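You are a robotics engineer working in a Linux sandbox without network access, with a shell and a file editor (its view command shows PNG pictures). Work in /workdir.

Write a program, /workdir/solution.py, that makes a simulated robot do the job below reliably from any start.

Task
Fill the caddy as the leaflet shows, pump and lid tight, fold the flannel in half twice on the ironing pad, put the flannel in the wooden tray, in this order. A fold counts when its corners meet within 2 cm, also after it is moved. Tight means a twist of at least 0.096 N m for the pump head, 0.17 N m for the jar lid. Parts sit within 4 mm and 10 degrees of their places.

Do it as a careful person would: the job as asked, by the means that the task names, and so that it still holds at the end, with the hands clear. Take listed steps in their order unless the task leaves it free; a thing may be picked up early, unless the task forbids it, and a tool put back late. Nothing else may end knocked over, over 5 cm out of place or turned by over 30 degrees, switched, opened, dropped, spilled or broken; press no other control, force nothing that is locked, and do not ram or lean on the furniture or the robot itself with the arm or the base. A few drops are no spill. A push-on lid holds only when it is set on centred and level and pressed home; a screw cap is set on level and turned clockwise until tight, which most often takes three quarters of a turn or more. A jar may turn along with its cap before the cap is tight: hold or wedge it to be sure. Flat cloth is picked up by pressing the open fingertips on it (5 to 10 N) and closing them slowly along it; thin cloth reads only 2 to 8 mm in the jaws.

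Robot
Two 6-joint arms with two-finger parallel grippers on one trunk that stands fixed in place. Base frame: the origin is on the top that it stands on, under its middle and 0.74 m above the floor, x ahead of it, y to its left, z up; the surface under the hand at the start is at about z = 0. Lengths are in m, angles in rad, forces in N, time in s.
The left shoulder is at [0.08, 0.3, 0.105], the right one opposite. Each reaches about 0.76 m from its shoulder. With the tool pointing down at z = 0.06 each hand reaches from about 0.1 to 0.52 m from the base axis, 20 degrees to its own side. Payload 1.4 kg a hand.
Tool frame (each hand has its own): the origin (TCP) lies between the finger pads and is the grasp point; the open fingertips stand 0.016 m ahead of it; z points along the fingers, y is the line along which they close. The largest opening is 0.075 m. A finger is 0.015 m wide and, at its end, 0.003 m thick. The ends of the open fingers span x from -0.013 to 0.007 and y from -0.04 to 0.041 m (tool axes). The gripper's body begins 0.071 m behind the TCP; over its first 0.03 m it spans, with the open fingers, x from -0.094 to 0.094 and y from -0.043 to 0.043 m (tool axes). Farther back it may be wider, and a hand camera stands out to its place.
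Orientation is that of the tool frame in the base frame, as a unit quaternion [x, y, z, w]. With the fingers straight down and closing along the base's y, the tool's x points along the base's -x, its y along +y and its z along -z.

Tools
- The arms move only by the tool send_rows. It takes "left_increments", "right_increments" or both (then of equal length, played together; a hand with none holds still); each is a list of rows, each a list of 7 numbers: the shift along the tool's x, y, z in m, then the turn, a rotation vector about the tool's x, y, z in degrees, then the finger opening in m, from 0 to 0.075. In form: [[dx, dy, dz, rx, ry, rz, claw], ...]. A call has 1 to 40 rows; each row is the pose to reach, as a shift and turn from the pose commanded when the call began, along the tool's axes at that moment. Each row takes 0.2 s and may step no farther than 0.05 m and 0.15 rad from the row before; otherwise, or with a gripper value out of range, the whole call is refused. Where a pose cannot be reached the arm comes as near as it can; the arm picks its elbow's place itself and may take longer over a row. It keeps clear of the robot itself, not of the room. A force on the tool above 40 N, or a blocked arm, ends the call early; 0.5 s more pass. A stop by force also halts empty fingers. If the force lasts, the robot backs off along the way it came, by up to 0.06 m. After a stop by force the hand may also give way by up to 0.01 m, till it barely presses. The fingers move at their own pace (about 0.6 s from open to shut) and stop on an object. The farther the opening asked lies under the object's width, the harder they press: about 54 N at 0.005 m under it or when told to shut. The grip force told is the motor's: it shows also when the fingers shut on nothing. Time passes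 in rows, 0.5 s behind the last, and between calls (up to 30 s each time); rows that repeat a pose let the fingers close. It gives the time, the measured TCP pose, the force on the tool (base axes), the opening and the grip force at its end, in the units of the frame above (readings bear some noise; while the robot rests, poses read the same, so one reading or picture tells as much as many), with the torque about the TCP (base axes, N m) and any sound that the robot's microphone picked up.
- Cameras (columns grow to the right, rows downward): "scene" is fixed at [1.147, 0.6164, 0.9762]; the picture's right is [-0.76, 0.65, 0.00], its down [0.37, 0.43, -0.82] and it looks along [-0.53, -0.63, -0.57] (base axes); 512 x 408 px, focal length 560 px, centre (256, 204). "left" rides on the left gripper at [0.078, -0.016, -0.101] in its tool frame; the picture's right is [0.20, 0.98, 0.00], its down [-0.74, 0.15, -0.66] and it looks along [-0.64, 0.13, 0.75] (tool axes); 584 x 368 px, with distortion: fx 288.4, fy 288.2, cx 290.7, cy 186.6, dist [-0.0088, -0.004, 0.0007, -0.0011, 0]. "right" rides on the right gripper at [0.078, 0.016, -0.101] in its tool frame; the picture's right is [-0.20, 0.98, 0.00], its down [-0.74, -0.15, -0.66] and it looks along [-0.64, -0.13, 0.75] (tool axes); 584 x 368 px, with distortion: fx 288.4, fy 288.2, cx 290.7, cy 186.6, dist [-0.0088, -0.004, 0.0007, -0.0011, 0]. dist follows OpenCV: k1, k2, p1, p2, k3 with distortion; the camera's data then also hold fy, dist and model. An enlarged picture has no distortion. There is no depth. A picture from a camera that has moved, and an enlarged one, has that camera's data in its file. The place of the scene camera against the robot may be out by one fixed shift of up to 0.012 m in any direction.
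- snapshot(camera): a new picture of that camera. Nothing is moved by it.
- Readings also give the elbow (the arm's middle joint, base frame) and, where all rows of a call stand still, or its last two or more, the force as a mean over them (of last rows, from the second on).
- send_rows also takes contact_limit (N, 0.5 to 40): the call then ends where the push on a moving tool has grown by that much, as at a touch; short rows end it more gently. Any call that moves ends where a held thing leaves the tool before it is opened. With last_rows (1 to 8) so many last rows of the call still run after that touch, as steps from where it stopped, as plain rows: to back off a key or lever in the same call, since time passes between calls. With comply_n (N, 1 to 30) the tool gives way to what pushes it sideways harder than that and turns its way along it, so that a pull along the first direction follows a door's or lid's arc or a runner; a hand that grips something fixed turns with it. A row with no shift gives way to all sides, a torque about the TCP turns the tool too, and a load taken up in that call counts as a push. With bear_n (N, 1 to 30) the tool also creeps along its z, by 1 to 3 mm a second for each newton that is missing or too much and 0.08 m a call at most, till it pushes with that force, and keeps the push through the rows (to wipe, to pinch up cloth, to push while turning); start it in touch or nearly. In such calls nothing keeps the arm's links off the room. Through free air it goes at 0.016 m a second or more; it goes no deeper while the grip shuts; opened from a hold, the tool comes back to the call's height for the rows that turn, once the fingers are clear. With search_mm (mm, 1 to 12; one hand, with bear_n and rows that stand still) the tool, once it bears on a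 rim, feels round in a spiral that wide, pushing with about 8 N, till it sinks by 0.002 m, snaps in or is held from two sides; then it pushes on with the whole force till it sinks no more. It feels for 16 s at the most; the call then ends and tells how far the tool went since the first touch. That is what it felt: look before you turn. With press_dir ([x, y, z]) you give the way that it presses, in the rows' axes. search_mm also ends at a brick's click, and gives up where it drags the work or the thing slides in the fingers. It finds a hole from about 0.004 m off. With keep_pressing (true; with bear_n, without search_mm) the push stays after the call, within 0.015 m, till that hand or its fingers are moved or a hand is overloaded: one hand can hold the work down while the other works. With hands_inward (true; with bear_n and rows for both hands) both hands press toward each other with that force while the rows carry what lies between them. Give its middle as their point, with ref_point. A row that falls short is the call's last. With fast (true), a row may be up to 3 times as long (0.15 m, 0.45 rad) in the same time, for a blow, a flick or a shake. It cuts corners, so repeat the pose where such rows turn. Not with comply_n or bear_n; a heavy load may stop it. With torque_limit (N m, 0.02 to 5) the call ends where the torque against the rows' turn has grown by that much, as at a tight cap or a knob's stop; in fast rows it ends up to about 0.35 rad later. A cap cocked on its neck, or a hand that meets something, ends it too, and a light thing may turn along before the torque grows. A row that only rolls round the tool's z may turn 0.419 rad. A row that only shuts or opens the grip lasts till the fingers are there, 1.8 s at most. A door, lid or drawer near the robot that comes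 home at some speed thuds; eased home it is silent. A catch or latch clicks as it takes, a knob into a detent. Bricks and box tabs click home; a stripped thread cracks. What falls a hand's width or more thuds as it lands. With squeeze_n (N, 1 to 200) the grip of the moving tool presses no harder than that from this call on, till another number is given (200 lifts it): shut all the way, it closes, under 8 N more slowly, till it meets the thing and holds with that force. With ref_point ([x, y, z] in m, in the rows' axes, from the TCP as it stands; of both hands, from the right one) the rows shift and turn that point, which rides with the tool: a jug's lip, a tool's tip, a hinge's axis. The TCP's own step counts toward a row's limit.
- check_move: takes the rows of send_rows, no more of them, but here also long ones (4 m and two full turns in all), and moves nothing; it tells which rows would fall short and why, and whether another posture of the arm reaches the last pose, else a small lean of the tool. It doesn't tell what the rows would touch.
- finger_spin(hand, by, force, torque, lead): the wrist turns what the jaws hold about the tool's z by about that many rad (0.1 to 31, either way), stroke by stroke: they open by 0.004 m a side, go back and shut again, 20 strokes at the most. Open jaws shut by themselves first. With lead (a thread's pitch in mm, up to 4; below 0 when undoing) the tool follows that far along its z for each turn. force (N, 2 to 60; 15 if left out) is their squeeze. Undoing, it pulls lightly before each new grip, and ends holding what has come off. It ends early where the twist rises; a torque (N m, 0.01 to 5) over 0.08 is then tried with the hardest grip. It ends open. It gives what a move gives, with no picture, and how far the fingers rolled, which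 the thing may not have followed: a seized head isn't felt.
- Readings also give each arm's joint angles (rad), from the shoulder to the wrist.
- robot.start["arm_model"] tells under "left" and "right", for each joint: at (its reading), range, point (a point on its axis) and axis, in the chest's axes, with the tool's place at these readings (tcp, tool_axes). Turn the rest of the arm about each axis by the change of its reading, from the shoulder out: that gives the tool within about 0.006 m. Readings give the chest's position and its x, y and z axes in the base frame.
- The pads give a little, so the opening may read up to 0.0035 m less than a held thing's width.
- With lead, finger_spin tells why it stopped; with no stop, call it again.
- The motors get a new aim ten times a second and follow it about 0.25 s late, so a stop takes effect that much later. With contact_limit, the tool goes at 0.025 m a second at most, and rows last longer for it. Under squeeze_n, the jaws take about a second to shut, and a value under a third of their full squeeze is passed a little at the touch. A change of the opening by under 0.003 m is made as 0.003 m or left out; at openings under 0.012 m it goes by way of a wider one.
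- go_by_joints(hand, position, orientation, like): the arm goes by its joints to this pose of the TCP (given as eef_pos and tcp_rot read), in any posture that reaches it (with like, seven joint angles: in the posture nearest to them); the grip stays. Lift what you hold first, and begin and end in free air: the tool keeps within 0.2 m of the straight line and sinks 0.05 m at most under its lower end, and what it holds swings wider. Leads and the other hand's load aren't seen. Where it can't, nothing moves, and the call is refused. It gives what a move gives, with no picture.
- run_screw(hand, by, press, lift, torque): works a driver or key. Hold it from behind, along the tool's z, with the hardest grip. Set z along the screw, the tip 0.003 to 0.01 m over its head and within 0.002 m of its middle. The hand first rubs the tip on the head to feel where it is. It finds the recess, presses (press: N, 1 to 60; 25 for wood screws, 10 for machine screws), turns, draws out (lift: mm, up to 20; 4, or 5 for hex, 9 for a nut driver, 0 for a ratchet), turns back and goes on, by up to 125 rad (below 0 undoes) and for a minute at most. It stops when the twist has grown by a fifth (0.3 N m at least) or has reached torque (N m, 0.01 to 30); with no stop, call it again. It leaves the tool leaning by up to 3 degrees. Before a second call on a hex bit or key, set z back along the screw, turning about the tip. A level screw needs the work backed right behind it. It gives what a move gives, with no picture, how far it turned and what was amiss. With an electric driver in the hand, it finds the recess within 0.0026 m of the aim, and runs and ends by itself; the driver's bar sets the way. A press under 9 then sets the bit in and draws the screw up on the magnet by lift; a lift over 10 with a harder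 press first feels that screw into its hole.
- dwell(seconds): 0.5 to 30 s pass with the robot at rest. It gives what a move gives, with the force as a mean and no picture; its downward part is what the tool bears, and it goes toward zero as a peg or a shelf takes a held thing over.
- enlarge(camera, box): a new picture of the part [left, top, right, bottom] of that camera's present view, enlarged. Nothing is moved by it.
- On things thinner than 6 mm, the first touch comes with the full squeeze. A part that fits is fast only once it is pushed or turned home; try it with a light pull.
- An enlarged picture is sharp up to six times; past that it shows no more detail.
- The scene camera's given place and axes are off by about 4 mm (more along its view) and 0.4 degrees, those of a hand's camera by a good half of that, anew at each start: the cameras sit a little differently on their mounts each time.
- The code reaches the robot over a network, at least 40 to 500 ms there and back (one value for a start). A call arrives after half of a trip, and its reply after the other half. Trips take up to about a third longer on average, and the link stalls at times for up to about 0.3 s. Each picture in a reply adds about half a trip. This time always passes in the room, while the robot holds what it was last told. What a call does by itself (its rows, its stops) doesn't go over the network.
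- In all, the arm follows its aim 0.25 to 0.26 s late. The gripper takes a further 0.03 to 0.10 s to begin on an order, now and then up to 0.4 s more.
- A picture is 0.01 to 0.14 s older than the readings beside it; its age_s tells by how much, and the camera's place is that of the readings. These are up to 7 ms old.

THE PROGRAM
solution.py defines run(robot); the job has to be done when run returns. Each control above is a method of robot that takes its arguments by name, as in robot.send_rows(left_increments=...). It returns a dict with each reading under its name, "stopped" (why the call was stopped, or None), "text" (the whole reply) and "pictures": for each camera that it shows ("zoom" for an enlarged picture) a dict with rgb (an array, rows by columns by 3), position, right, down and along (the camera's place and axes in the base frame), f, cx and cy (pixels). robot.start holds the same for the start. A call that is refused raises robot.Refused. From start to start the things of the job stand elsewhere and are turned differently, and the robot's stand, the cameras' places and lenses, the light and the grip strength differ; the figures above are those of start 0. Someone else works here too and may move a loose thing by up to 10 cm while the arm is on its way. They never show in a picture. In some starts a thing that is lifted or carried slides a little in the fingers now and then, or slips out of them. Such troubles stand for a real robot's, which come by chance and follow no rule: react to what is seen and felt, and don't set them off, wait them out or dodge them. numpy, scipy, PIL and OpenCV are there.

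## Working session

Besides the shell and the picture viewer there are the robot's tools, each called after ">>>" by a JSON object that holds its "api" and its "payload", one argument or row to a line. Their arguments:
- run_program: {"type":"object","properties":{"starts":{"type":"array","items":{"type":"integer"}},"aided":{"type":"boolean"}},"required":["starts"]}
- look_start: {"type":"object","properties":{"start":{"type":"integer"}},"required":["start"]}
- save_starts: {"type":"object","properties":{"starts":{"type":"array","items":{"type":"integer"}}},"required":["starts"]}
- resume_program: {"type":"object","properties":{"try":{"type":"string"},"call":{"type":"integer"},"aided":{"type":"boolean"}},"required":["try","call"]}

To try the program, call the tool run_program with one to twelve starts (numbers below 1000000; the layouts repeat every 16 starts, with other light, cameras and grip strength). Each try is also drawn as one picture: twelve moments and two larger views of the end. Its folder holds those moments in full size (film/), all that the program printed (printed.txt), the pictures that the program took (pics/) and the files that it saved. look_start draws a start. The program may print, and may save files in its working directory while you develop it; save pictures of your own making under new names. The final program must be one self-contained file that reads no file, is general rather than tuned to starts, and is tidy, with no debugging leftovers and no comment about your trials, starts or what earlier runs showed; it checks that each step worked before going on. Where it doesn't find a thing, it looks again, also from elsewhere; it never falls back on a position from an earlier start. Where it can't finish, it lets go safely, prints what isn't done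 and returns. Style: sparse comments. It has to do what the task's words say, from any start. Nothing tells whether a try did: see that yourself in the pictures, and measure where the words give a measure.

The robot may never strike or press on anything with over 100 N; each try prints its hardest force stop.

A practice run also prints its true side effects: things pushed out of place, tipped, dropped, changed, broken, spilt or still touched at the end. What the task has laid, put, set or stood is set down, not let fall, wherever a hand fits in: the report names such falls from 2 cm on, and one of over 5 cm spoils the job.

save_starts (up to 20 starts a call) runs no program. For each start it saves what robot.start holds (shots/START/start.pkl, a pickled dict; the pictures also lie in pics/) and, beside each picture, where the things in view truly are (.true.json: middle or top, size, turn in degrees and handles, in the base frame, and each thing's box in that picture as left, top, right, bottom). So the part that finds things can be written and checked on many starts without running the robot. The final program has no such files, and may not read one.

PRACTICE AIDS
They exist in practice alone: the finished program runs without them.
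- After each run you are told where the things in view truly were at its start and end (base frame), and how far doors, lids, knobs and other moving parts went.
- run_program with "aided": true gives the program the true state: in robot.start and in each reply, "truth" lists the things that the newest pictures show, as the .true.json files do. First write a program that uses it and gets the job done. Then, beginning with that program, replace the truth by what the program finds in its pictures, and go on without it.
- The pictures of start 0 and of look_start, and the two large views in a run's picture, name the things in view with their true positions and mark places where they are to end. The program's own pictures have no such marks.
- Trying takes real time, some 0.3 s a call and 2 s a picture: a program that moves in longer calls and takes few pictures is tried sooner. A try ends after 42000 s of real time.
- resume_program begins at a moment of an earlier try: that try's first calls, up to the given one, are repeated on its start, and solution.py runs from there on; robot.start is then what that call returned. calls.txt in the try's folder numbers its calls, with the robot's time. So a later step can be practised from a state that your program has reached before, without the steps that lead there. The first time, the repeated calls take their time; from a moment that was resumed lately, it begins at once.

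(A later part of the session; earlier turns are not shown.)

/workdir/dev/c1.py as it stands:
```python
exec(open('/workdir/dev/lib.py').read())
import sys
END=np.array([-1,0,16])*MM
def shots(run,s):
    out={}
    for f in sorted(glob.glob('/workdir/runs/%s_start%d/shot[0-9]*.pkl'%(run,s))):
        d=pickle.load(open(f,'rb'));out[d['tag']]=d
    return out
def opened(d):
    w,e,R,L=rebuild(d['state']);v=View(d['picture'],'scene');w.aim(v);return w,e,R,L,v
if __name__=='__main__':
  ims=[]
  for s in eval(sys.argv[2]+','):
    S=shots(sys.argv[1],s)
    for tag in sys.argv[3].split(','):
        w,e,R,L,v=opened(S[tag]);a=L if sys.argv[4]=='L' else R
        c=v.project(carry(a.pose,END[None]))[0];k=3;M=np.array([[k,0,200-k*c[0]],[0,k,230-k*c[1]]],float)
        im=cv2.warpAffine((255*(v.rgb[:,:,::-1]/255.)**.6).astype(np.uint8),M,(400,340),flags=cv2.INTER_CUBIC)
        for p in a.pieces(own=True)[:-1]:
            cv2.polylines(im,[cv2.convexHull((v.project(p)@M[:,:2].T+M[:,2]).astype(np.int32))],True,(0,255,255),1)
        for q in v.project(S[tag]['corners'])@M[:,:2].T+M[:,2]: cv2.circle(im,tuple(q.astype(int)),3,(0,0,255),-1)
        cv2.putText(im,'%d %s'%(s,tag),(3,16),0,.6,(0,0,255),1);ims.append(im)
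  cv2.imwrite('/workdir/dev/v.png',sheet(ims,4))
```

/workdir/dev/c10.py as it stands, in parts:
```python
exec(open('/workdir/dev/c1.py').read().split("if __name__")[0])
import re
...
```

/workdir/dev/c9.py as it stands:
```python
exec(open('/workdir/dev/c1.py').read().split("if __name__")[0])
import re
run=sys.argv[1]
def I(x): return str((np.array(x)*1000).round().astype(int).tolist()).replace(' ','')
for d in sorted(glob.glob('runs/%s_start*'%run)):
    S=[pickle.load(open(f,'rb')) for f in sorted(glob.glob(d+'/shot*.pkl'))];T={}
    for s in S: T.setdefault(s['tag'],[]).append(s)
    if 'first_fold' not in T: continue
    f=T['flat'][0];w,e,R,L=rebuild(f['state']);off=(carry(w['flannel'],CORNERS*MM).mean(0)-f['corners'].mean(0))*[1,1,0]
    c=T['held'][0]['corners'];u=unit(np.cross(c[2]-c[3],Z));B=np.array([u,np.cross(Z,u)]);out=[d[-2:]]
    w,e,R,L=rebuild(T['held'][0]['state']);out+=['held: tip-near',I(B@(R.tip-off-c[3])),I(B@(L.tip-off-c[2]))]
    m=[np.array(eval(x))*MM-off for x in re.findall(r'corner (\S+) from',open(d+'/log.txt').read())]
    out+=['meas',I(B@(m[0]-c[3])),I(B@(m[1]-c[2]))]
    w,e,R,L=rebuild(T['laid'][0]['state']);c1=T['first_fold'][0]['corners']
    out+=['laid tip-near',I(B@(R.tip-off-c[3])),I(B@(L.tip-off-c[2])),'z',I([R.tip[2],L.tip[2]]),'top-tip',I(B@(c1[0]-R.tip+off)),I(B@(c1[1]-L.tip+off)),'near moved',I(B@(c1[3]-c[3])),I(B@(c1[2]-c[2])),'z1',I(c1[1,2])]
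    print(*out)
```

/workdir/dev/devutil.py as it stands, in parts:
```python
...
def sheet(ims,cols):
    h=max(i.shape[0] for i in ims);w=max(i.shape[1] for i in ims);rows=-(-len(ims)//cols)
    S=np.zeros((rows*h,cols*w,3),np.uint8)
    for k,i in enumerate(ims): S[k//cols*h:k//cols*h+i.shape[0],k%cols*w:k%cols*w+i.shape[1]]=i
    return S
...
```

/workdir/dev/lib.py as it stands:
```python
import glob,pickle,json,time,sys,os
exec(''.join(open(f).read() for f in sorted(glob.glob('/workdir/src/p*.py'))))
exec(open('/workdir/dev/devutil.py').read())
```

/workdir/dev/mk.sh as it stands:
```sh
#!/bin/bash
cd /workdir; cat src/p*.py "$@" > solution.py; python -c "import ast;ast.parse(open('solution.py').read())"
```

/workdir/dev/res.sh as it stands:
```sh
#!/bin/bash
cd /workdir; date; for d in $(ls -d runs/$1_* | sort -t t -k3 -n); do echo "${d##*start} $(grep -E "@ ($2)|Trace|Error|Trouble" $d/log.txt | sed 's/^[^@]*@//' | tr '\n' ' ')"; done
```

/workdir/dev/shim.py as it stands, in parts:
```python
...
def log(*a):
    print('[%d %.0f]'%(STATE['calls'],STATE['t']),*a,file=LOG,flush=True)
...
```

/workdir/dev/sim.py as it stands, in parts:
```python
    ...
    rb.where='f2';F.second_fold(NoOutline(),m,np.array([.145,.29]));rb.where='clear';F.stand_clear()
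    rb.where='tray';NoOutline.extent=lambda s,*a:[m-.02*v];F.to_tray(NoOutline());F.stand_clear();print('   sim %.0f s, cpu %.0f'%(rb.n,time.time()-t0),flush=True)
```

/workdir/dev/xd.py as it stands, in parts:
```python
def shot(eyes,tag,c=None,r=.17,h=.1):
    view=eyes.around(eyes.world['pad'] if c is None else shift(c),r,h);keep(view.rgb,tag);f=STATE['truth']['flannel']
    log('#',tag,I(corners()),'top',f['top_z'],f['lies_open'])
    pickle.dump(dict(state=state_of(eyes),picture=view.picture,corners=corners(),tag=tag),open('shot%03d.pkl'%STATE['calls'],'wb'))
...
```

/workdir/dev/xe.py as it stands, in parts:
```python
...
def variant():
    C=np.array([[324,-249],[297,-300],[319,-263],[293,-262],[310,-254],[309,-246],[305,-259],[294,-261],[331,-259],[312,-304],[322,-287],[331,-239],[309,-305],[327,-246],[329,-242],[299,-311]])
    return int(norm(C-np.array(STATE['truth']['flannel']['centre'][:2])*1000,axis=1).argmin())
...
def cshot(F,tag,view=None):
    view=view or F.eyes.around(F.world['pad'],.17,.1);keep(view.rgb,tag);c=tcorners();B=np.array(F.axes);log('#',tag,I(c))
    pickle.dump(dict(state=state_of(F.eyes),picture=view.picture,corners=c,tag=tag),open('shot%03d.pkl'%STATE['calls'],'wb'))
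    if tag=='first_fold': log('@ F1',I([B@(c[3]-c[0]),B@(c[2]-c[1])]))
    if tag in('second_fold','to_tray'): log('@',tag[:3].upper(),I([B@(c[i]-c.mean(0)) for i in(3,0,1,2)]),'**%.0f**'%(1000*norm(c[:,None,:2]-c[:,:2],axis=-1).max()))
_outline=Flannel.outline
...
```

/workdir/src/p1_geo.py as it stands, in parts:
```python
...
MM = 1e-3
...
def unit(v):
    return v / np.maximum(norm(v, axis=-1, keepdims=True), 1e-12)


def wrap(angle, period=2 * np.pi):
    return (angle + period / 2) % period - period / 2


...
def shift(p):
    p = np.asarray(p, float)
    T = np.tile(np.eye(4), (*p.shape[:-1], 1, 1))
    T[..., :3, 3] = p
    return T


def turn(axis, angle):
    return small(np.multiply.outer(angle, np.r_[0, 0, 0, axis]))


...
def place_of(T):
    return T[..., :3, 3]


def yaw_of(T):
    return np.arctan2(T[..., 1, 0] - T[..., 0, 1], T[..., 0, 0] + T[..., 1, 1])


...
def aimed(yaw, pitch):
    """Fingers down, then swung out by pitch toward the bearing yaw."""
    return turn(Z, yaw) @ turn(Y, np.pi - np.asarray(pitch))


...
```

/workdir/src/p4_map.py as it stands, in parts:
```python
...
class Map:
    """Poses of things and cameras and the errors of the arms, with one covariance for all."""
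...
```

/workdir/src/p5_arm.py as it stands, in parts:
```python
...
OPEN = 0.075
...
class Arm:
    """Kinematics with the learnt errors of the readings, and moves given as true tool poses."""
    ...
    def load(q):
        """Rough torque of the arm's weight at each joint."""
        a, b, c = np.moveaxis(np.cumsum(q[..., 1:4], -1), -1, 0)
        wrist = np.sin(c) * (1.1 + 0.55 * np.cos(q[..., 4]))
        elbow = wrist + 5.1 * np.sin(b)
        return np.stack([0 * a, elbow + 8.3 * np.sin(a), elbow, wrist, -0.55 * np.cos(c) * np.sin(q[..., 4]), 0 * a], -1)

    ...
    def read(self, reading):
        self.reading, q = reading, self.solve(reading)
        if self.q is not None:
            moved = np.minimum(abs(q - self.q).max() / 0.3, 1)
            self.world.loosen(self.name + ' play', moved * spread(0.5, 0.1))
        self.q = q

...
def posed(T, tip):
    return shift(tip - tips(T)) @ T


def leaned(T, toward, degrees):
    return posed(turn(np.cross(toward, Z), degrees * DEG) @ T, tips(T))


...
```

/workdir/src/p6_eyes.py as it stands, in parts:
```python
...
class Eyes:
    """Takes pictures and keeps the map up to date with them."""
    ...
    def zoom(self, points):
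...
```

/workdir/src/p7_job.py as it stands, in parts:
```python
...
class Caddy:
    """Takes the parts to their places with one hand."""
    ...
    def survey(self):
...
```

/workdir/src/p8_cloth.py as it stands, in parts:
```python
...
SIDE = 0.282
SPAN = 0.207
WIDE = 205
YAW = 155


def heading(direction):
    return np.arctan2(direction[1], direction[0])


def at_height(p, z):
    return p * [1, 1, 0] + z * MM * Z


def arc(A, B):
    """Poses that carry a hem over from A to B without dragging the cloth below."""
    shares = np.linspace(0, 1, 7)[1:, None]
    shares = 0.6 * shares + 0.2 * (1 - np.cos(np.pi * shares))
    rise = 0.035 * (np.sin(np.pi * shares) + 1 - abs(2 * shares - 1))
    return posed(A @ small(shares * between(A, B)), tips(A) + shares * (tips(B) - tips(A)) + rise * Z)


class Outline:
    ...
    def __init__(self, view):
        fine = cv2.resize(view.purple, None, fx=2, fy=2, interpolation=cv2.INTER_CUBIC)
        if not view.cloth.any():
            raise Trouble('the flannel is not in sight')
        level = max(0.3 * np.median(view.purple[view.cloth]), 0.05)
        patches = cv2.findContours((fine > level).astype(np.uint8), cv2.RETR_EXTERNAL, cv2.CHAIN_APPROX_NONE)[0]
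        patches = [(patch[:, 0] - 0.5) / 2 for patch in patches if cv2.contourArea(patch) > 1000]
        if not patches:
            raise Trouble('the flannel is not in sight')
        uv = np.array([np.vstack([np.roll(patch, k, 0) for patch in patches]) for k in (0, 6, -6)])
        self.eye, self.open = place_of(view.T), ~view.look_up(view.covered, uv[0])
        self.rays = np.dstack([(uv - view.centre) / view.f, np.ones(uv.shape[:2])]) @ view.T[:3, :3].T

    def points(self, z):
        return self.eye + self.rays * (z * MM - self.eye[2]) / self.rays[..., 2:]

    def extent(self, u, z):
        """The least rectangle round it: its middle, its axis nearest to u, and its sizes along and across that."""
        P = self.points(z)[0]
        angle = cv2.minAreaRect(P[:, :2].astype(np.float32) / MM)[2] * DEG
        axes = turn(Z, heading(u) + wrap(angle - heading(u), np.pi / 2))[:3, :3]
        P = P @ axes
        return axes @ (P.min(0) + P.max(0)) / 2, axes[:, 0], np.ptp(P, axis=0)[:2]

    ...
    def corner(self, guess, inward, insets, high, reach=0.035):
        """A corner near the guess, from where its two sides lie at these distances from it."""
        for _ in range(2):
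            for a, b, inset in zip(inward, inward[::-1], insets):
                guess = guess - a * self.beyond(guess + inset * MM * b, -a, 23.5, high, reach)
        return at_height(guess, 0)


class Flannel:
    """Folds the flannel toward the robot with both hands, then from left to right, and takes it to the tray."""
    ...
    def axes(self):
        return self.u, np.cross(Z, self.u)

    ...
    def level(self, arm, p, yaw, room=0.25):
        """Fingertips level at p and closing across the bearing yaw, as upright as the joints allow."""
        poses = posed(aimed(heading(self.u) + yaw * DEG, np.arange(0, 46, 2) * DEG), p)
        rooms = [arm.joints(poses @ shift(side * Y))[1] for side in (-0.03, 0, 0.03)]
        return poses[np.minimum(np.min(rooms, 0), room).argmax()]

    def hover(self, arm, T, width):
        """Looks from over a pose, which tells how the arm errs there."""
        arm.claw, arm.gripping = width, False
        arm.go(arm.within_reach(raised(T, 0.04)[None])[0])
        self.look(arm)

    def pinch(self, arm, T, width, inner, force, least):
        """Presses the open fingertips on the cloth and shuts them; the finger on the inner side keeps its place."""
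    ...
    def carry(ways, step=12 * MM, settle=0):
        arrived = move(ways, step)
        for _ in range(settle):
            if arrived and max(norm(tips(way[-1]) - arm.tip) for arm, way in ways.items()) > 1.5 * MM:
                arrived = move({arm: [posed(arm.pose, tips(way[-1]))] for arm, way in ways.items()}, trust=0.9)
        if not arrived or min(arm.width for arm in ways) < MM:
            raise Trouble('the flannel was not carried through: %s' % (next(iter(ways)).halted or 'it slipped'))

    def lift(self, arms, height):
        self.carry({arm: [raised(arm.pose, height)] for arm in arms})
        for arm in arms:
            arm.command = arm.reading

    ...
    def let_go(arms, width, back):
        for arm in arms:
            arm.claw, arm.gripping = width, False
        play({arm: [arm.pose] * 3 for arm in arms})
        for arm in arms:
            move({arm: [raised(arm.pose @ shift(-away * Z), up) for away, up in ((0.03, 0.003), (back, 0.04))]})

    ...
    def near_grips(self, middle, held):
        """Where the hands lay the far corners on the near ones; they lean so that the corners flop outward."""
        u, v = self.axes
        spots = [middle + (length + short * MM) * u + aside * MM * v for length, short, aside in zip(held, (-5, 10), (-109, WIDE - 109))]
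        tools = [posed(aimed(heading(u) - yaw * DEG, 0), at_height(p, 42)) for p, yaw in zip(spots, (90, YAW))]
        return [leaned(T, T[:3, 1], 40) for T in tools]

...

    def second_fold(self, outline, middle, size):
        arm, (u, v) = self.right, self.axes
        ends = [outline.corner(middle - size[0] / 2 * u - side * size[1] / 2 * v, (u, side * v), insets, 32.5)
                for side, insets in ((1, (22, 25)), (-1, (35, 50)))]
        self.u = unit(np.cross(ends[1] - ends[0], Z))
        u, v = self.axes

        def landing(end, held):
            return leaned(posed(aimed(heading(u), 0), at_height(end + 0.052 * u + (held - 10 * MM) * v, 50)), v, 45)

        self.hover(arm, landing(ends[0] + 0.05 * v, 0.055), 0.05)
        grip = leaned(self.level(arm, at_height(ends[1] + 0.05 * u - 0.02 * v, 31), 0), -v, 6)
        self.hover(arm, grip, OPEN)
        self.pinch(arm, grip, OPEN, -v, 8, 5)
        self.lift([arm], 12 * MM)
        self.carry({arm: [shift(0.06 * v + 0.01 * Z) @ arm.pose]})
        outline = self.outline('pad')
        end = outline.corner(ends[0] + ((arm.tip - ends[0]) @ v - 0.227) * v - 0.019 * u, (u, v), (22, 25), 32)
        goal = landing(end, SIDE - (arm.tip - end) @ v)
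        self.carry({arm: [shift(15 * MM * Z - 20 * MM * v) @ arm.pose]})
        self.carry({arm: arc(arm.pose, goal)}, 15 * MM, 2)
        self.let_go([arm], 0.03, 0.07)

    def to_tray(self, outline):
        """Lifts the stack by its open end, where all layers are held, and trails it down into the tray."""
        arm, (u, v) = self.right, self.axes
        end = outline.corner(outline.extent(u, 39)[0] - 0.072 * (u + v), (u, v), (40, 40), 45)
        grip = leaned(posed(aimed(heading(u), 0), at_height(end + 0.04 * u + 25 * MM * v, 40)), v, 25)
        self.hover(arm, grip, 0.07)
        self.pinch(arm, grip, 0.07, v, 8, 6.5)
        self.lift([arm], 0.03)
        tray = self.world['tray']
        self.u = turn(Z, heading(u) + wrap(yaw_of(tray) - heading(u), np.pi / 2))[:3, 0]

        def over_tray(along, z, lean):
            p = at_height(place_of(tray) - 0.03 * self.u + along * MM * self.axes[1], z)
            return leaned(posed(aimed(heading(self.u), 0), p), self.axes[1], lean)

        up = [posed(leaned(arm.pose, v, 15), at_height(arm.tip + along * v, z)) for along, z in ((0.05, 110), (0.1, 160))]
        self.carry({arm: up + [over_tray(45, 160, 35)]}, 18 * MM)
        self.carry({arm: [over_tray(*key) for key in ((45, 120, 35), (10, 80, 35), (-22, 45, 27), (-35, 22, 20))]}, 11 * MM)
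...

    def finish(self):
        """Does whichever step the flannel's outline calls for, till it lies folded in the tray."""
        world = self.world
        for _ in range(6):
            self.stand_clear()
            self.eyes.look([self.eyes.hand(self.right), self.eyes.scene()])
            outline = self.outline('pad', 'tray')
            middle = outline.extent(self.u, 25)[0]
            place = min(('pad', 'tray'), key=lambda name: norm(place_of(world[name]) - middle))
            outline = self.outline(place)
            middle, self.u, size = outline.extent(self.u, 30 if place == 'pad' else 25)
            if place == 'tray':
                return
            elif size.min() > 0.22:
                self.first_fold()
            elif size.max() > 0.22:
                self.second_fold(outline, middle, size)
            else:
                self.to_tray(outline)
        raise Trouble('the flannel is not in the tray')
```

```bash
cd /workdir; dev/res.sh 029 'V|F1|SEC|TO_|nip|DONE'; python dev/c9.py 029
```

```text
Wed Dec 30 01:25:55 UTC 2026
48  V 205 135  nip l [-17,-26] w5.0  nip r [-19,1] w4.3  F1 [[4,8],[-2,23]]  nip r [1,-26] w11.8  SEC [[-1,2],[-6,4],[6,-11],[0,5]] **19**  nip r [2,30] w12.2  TO_ [[0,-7],[-7,17],[4,-10],[3,0]] **29**  DONE 
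49  V 215 135  nip l [-14,-27] w5.0  nip r [-20,1] w4.2  F1 [[3,-1],[-11,16]]  nip r [1,-25] w12.4  SEC [[1,-13],[-2,-11],[3,-26],[-2,50]] **77**  nip r [1,24] w14.4  TO_ [[-5,9],[0,-18],[5,-24],[1,33]] **57**  DONE 
50  V 205 155  DONE 
51  V 215 155  nip l [-16,-27] w5.3  nip r [-19,0] w4.4  F1 [[0,6],[-3,24]]  nip r [2,-26] w13.6  SEC [[3,-6],[-1,-2],[0,-2],[-1,11]] **16**  nip r [2,31] w15.6  TO_ [[5,-8],[-2,-5],[0,-3],[-4,15]] **25**  DONE 
52  V 205 135  nip l [-17,-28] w5.3  nip r [-18,0] w4.3  F1 [[0,8],[4,21]]  nip r [3,-26] w13.2  SEC [[0,-3],[-4,-1],[-1,-3],[5,8]] **13**  nip r [2,30] w15.5  TO_ [[5,-13],[-7,2],[1,-4],[0,15]] **28**  DONE 
53  V 215 135  nip l [-16,-25] w5.1  nip r [-20,2] w4.1  F1 [[5,1],[-4,13]]  nip r [1,-27] w12.4  SEC [[3,3],[-2,3],[0,-9],[0,4]] **13**  nip r [2,32] w13.2  TO_ [[4,3],[-3,3],[-2,-11],[1,6]] **17**  DONE 
54  V 205 155  nip l [-16,-26] w5.5  nip r [-23,2] w4.1  F1 [[3,6],[-12,19]]  nip r [-1,-29] w11.6  SEC [[2,0],[-3,2],[4,-10],[-3,7]] **18**  nip r [-2,32] w16.8  TO_ [[4,-1],[-3,1],[4,-11],[-5,11]] **24**  DONE 
55  V 215 155  nip l [-17,-27] w4.7  nip r [-19,1] w4.2  F1 [[0,10],[0,30]]  nip r [2,-24] w9.9  SEC [[2,-4],[-4,1],[1,-4],[1,7]] **11**  nip r [2,32] w15.3  TO_ [[1,-3],[-6,5],[4,-7],[1,5]] **16**  DONE 
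57  V 215 135  nip l [-14,-27] w5.0  nip r [-20,-1] w4.2  F1 [[3,-3],[-7,13]]  nip r [1,-27] w12.9  SEC [[0,2],[-3,5],[3,-12],[0,5]] **18**  nip r [-3,31] w13.7  TO_ [[-3,11],[-6,5],[4,-5],[5,-11]] **23**  DONE 
58  V 205 155  nip l [-14,-27] w4.1  nip r [-19,0] w4.3  F1 [[2,6],[-5,22]]  nip r [2,-23] w12.1  SEC [[2,-3],[-3,0],[4,-6],[-2,10]] **17**  nip r [3,30] w14.8  TO_ [[3,-5],[-4,-2],[6,-7],[-4,14]] **23**  DONE 
60  V 205 135  nip l [-16,-30] w4.1  nip r [-19,0] w4.1  F1 [[0,7],[0,18]]  nip r [1,-26] w12.6  SEC [[1,1],[-2,1],[1,-11],[-1,9]] **19**  nip r [-2,28] w16.7  TO_ [[7,-4],[-1,3],[2,-9],[-8,11]] **22**  DONE 
63  V 215 155  nip l [-12,-28] w4.3  nip r [-19,-1] w4.3  F1 [[1,5],[-5,19]]  nip r [0,-27] w11.7  SEC [[0,3],[-4,4],[7,-13],[-3,7]] **22**  nip r [-3,29] w16.0  TO_ [[7,-1],[-6,2],[6,-9],[-8,9]] **23**  DONE 
48 held: tip-near [237,37] [247,-34] meas [-3,3] [-1,-1] laid tip-near [34,32] [42,-46] z [41,45] top-tip [-38,-40] [-41,22] near moved [0,0] [0,0] z1 44
49 held: tip-near [238,39] [249,-36] meas [-1,2] [2,-2] laid tip-near [38,35] [44,-38] z [42,45] top-tip [-40,-33] [-31,22] near moved [0,0] [2,1] z1 51
51 held: tip-near [238,37] [247,-36] meas [0,-5] [-2,-2] laid tip-near [38,31] [42,-41] z [42,46] top-tip [-38,-37] [-39,18] near moved [0,0] [-1,1] z1 45
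52 held: tip-near [239,38] [247,-37] meas [0,-1] [-2,-1] laid tip-near [39,32] [43,-48] z [43,45] top-tip [-39,-40] [-47,27] near moved [0,0] [0,0] z1 43
53 held: tip-near [238,38] [247,-36] meas [-3,3] [-1,-1] laid tip-near [34,34] [43,-36] z [41,45] top-tip [-38,-35] [-39,23] near moved [1,0] [0,1] z1 46
54 held: tip-near [239,35] [248,-38] meas [-2,2] [0,-2] laid tip-near [36,31] [46,-46] z [42,45] top-tip [-39,-37] [-33,27] near moved [0,0] [0,0] z1 46
55 held: tip-near [238,41] [246,-33] meas [-2,3] [-3,1] laid tip-near [34,34] [41,-35] z [41,45] top-tip [-35,-44] [-40,7] near moved [0,0] [1,2] z1 44
57 held: tip-near [236,38] [247,-35] meas [-3,2] [-2,-4] laid tip-near [35,34] [41,-38] z [42,43] top-tip [-37,-30] [-33,29] near moved [0,1] [0,4] z1 48
58 held: tip-near [237,38] [248,-35] meas [-2,1] [-2,-1] laid tip-near [34,31] [40,-45] z [41,44] top-tip [-36,-36] [-36,23] near moved [0,0] [0,0] z1 41
60 held: tip-near [238,43] [248,-32] meas [-1,2] [0,1] laid tip-near [36,34] [43,-43] z [41,43] top-tip [-36,-41] [-43,27] near moved [0,0] [0,2] z1 42
63 held: tip-near [236,40] [247,-33] meas [-2,1] [-1,-2] laid tip-near [35,33] [41,-37] z [42,45] top-tip [-37,-38] [-36,20] near moved [0,0] [0,2] z1 42
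```

```bash
cd /workdir; cat > dev/g4.py <<'E'
exec(open('/workdir/dev/c1.py').read().split("if __name__")[0])
run=sys.argv[1];ims=[];k=float(sys.argv[4]);W,H=eval(sys.argv[5])
for s in eval(sys.argv[2]+','):
    A={}
    for f in sorted(glob.glob('/workdir/runs/%s_start%d/shot[0-9]*.pkl'%(run,s))):
        d=pickle.load(open(f,'rb'));A.setdefault(d['tag'],[]).append(d)
    for t in sys.argv[3].split(','):
        t,_,n=t.partition(':');d=A[t][int(n or 0)];w,e,R,L,v=opened(d);ys,xs=np.nonzero(v.cloth);c=np.array([xs.min()+xs.max(),ys.min()+ys.max()])/2
        kk=k*1000/v.f*norm(place_of(v.T)-d['corners'].mean(0));M=np.array([[kk,0,W/2-kk*c[0]],[0,kk,H/2-kk*c[1]]])
        im=cv2.warpAffine(v.rgb[:,:,::-1],M,(W,H),flags=cv2.INTER_CUBIC);g=np.median(v.rgb[v.cloth].mean(1));im=np.clip((im-g)*1.8+140,0,255).astype(np.uint8)
        cv2.putText(im,'%d %s'%(s,t),(3,16),0,.6,(0,0,255),1);ims.append(im)
cv2.imwrite('/workdir/dev/v.png',sheet(ims,len(sys.argv[3].split(','))))
E
python dev/g4.py 029 51,54,58,49 laid,first_fold,held:1,laid:1 1.3 440,340
```

```text
Traceback (most recent call last):
  File "/workdir/dev/g4.py", line 9, in <module>
    kk=k*1000/v.f*norm(place_of(v.T)-d['corners'].mean(0));M=np.array([[kk,0,W/2-kk*c[0]],[0,kk,H/2-kk*c[1]]])
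                                                             ~~~~~~~~^^^^^^^^^^^^^^^^^^^^^^^^^^^^^^^^^^^^^^^^^
ValueError: setting an array element with a sequence. The requested array has an inhomogeneous shape after 2 dimensions. The detected shape was (2, 3) + inhomogeneous part.
```

View /workdir/dev/v.png

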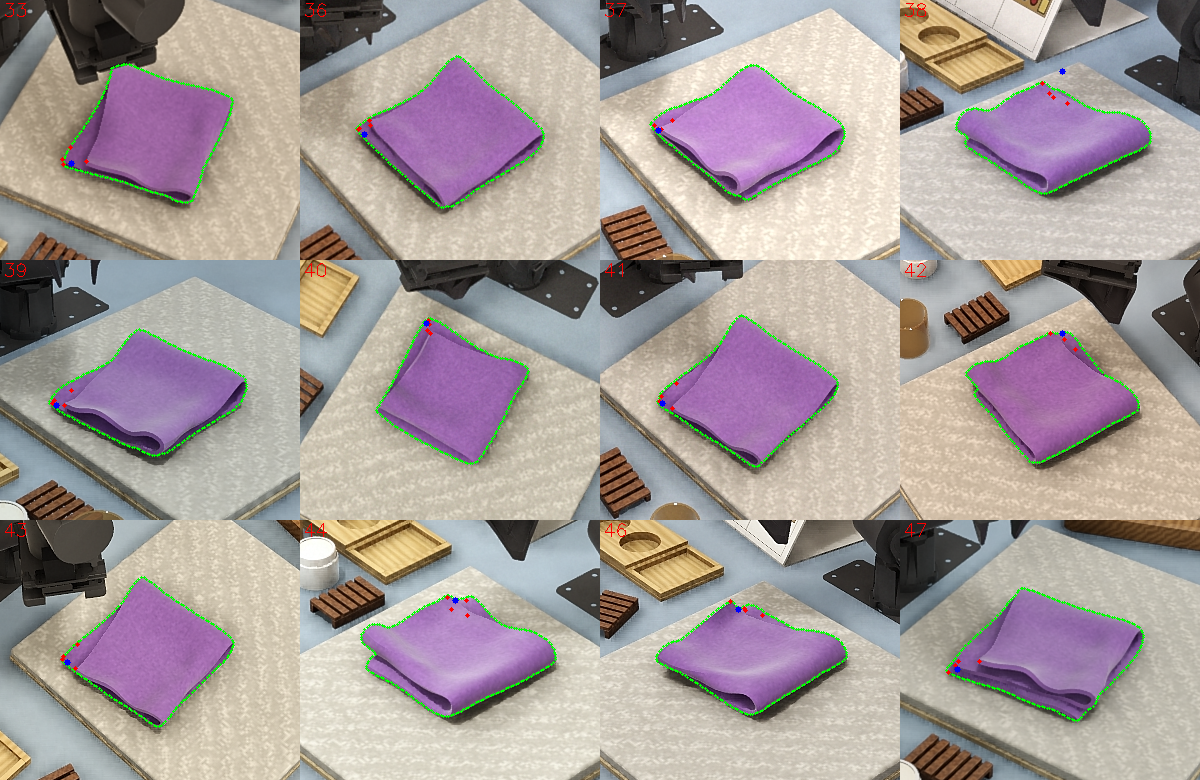

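```bash
cd /workdir; sed -i 's#kk=k\*1000/v.f\*#kk=k*1000/np.mean(v.f)*#' dev/g4.py; python dev/g4.py 029 51,54,58,49 laid,first_fold,held:1,laid:1 1.3 440,340 && echo ok
```

```text
ok
```

View /workdir/dev/v.png

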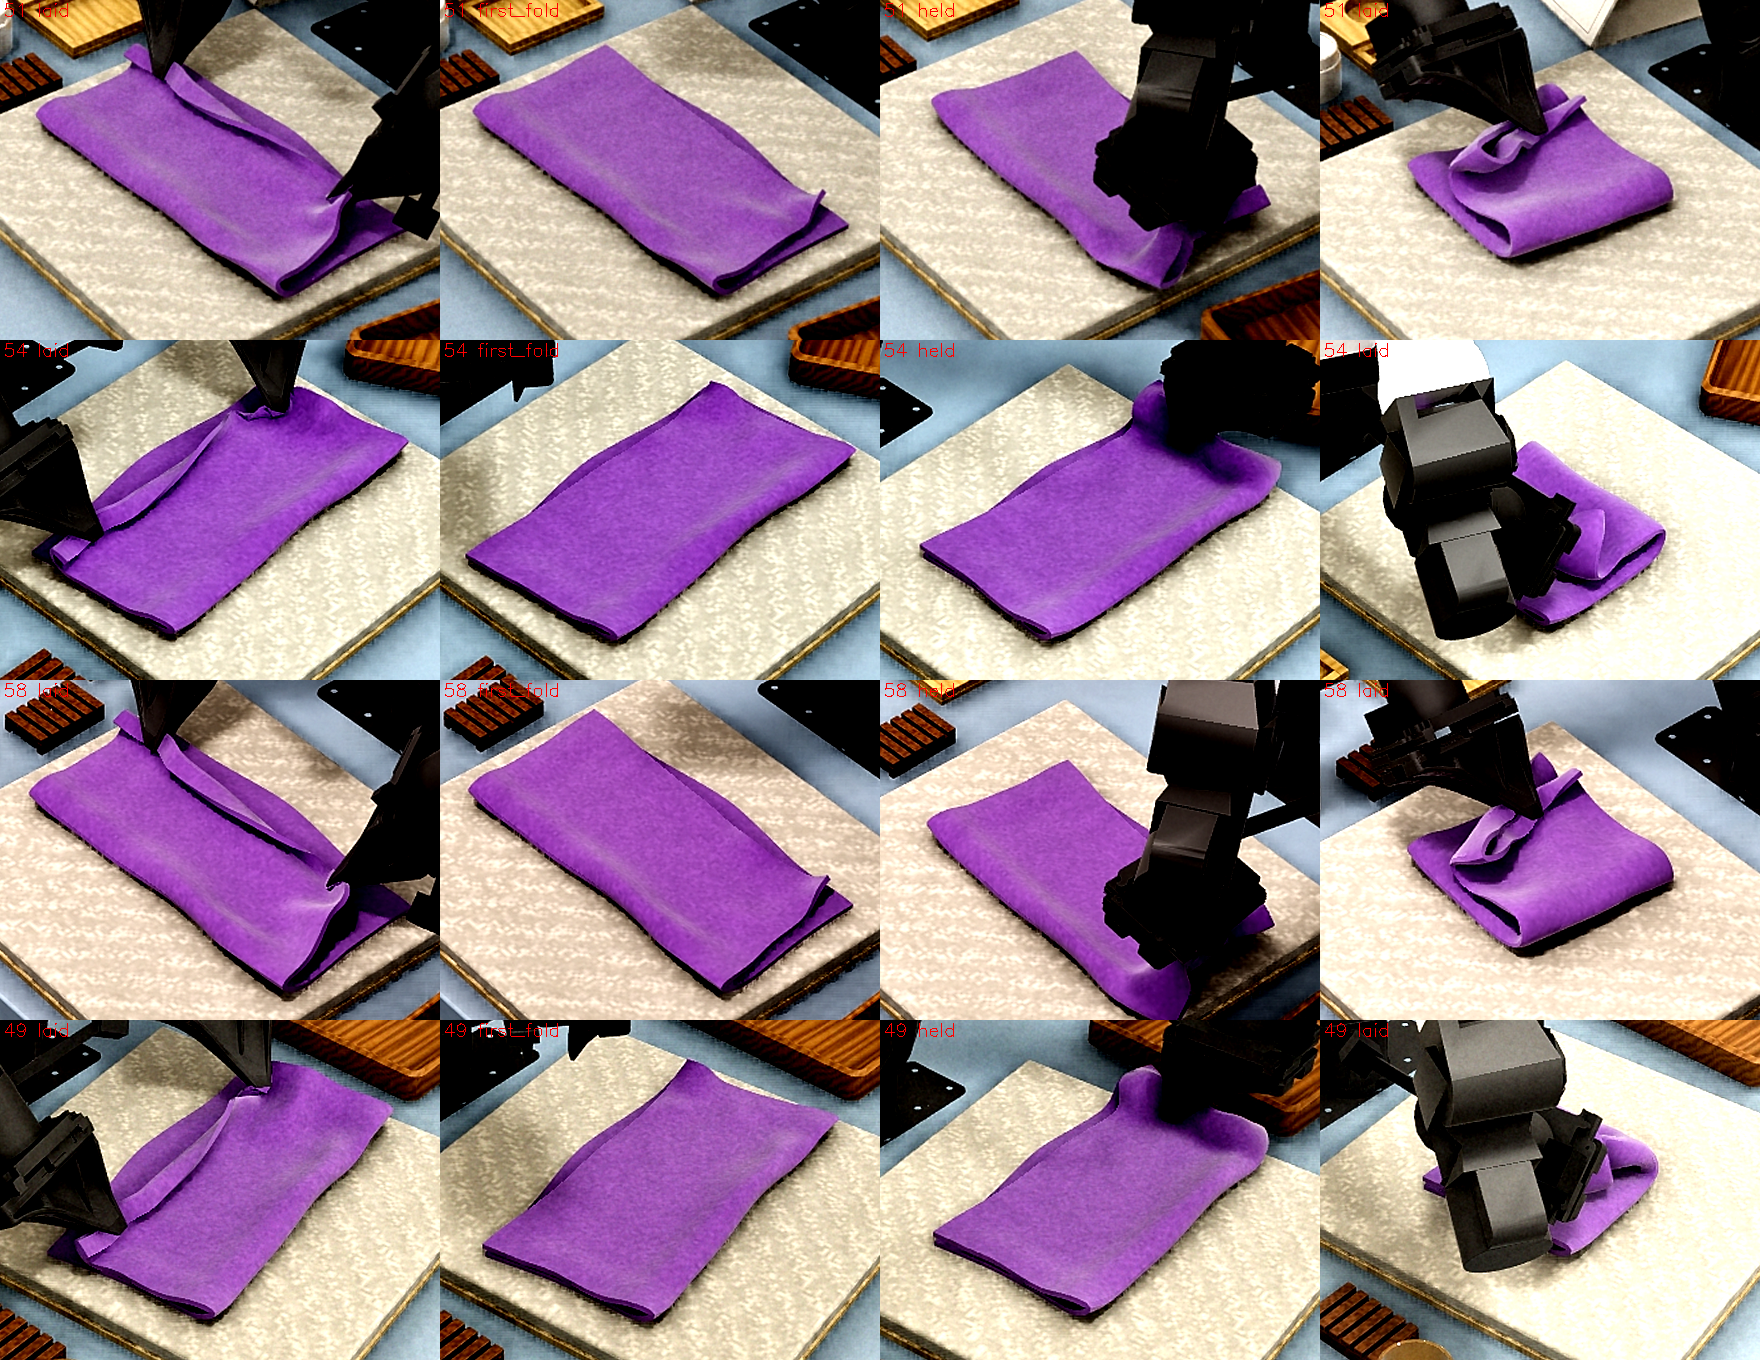

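```bash
cd /workdir; cut -c1-220 runs/029_start50/log.txt | tail -9; ls runs/029_start50/pics | tail -4; grep -n "purple" -B2 -A8 src/p3_view.py | sed -n 1,50p; python - <<'E'
import cv2,glob,numpy as np
fs=sorted(glob.glob('/workdir/runs/029_start50/pics/*zoom.png'))[-2:]
cv2.imwrite('/workdir/dev/v.png',np.hstack([cv2.imread(f) for f in fs]))
E
```

```text
[6 12] look#2 cpu 0.8  cad10 fla10 pad10 lea10 bot8 dis6 res6 hol6 tea7 jar6 soa9 blo9 sha8 pum8 lid8 || cad9 fla10 pad10 lea9 dis6 res5 hol6 tea9 jar7 soa7 blo1 sha6 lid3 fin10 || cad9 fla9 pad9 tra9 lea10 bot8 dis7 res
[6 12] < survey None cpu 9.6
[6 12] CKPT 6 survey
[7 18]    send_rows 7 {} l p[251.5 300.5 135. ] F[3.2 0.  1.2] M[ 0.01  0.02 -0.02] w75.0 g0  
[8 20]    send_rows 6 {} r p[ 214.2 -334.6  143.6] F[1.3 0.4 1.6] M[ 0.01  0.03 -0.02] w75.0 g0  
[10 20] look#3 cpu 0.4  cad8 fla10 pad9 lea9 dis5 res5 hol6 tea6 jar7 soa8 blo10 sha7 lid0 fin10 || cad9 fla9 pad9 tra9 lea10 bot8 dis7 res6 hol9 tea8 jar9 soa8 blo9 sha9 pum8 lid9 ERR bottle[-13  -5   0] jar[-13  -6   0
[12 20] # flat [[473,-400,26],[458,-119,27],[174,-130,25],[190,-411,25]]
[12 20] CKPT 12 
[12 20] @ DONE
013_zoom.json
013_zoom.png
014_zoom.json
014_zoom.png
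20-
21-    @cached_property
22:    def purple(self):
23-        return np.minimum(self.image[..., 0], self.image[..., 2]) - self.image[..., 1]
24-
25-    @cached_property
26-    def cloth(self):
27-        """The pixels on and next to the flannel."""
28:        patch = cv2.morphologyEx((self.purple > 0.07).astype(np.uint8), cv2.MORPH_OPEN, np.ones((3, 3)))
29-        return cv2.dilate(patch, np.ones((7, 7))) > 0
30-
31-    def pixels(self, P):
32-        """Pixels of points in the camera's own frame."""
33-        x = P[..., :2] / np.maximum(P[..., 2:], 1e-3)
34-        if self.dist.any():
35-            k1, k2, p1, p2 = self.dist[:4]
36-            u, v = x[..., :1], x[..., 1:]
```

View /workdir/dev/v.png

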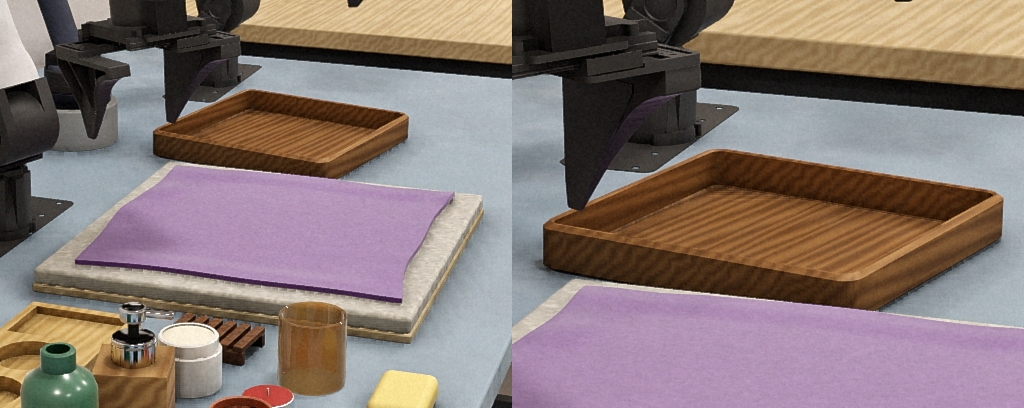

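```bash
cd /workdir; python - <<'E'
p='src/p8_cloth.py';s=open(p).read()
s=s.replace('''WIDE = 205
YAW = 155
''','''SKEW = 0
DRAG = 0.05
''')
s=s.replace('''        patches = [(patch[:, 0] - 0.5) / 2 for patch in patches if cv2.contourArea(patch) > 1000]
''','''        least = max([1000] + [0.15 * cv2.contourArea(patch) for patch in patches])
        patches = [(patch[:, 0] - 0.5) / 2 for patch in patches if cv2.contourArea(patch) > least]
''')
s=s.replace('''        P = self.points(z)[0]
        angle''','''        P = self.points(z)[0, self.open | (self.open.mean() < 0.3)]
        angle''')
s=s.replace("zip(held, (-5, 10), (-109, WIDE - 109))]","zip(held, (0, 5), (SKEW - 91, SKEW + 114))]").replace("(90, YAW)","(90, 135)")
a=s.index("    def second_fold");b=s.index("    def finish")
s=s[:a]+'''    def second_fold(self, outline, middle, size):
        arm, (u, v) = self.right, self.axes
        ends = [outline.corner(middle - size[0] / 2 * u - side * size[1] / 2 * v, (u, side * v), insets, 32.5)
                for side, insets in ((1, (22, 25)), (-1, (45, 50)))]
        self.u = unit(np.cross(ends[1] - ends[0], Z))
        u, v = self.axes

        def landing(end, held):
            return leaned(posed(aimed(heading(u), 0), at_height(end + 0.05 * u - (held - 4 * MM) * v, 50)), -v, 45)

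        self.hover(arm, landing(ends[1] - 0.03 * v, 0.055), 0.05)
        grip = leaned(self.level(arm, at_height(ends[0] + 0.05 * u + 0.022 * v, 31), 0), v, 6)
        self.hover(arm, grip, OPEN)
        self.pinch(arm, grip, OPEN, v, 8, 5)
        self.lift([arm], 12 * MM)
        self.carry({arm: [shift(0.01 * Z - DRAG * v) @ arm.pose]})
        outline = self.outline('pad')
        end = outline.corner(ends[1] + ((arm.tip - ends[1]) @ v + 0.232) * v - 0.015 * u, (u, -v), (45, 50), 32)
        goal = landing(end, SIDE - (end - arm.tip) @ v)
        self.carry({arm: [shift(15 * MM * Z + 20 * MM * v) @ arm.pose]})
        self.carry({arm: arc(arm.pose, goal)}, 15 * MM, 2)
        self.let_go([arm], 0.03, 0.07)

    def to_tray(self, outline):
        """Lifts the stack by its open end, where all layers are held, and trails it down into the tray."""
        arm, (u, v) = self.left, self.axes
        end = outline.corner(outline.extent(u, 39)[0] - 0.072 * (u - v), (u, -v), (40, 40), 45)
        grip = leaned(posed(aimed(heading(u), 0), at_height(end + 0.04 * u - 25 * MM * v, 40)), -v, 28)
        self.hover(arm, grip, 0.07)
        self.pinch(arm, grip, 0.07, -v, 8, 6.5)
        self.carry({arm: [shift(0.03 * Z + 0.015 * v) @ arm.pose]})
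        arm.command = arm.reading
        tray = self.world['tray']
        self.u = turn(Z, heading(u) + wrap(yaw_of(tray) - heading(u), np.pi / 2))[:3, 0]

        def over_tray(along, z, lean):
            p = at_height(place_of(tray) - 0.03 * self.u + along * MM * self.axes[1], z)
            return leaned(posed(aimed(heading(self.u), 0), p), -self.axes[1], lean)

        up = posed(leaned(arm.pose, -v, 15), at_height(arm.tip + 0.08 * v, 150))
        self.carry({arm: [up, over_tray(-45, 160, 35)]}, 18 * MM)
        self.carry({arm: [over_tray(*key) for key in ((-45, 120, 35), (-10, 80, 35), (22, 45, 27), (35, 22, 20))]}, 11 * MM)
        self.let_go([arm], 0.05, 0.05)

'''+s[b:]
open(p,'w').write(s)
E
sed -i 's/\[m-.02\*v\]/[m+.045*v]/' dev/sim.py; python dev/sim.py 0,1,2,3,4,5,6,7,8,9,10,11,12,13,14,15 2>&1 | grep -v "sim "| cut -c1-150 | head -70
```

```text
0
1
    left f1 room 0.32 gap 2 [ 0.2395 -0.188   0.0563] ('22 link3 piece11', array([-55.,  54.,  25.,  63.,  -9., -10.]))
    left f1 room 0.80 gap -2 [ 0.2222 -0.1733  0.1236] ('18 link3 piece11', array([-83.,  31.,  62.,  56., -27.,  50.]))
2
3
4
5
6
7
8
9
    left f1 room 0.34 gap 3 [ 0.2425 -0.1923  0.0564] ('23 link3 piece11', array([-55.,  54.,  26.,  60.,  -9.,  -9.]))
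    left f1 room 0.81 gap 1 [ 0.2254 -0.1772  0.1236] ('21 link3 piece11', array([-83.,  31.,  62.,  55., -26.,  52.]))
10
11
12
13
14
15
```

```bash
cd /workdir; sed -i 's/I(\[B@(c\[i\]-c.mean(0)) for i in(3,0,1,2)\])/I([B@(c[i]-c.mean(0))*[1,-1] for i in(2,1,0,3)])/' dev/xe.py
cat > dev/xf.py <<'E'


def experiment(robot):
    global SKEW
    world=Map();eyes=Eyes(robot,world);R,L=Arm(robot,'right',world),Arm(robot,'left',world);V=variant();STATE['more']=1
    SKEW=(0,-5)[V%2];log('@ V',SKEW);STATE['stage']='flat'
    Caddy(world,eyes,R).survey();Flannel(world,eyes,R,L).finish();log('@ DONE')
E
dev/mk.sh dev/devutil.py dev/shim.py dev/xe.py dev/xf.py
```

```text
(no output)
```

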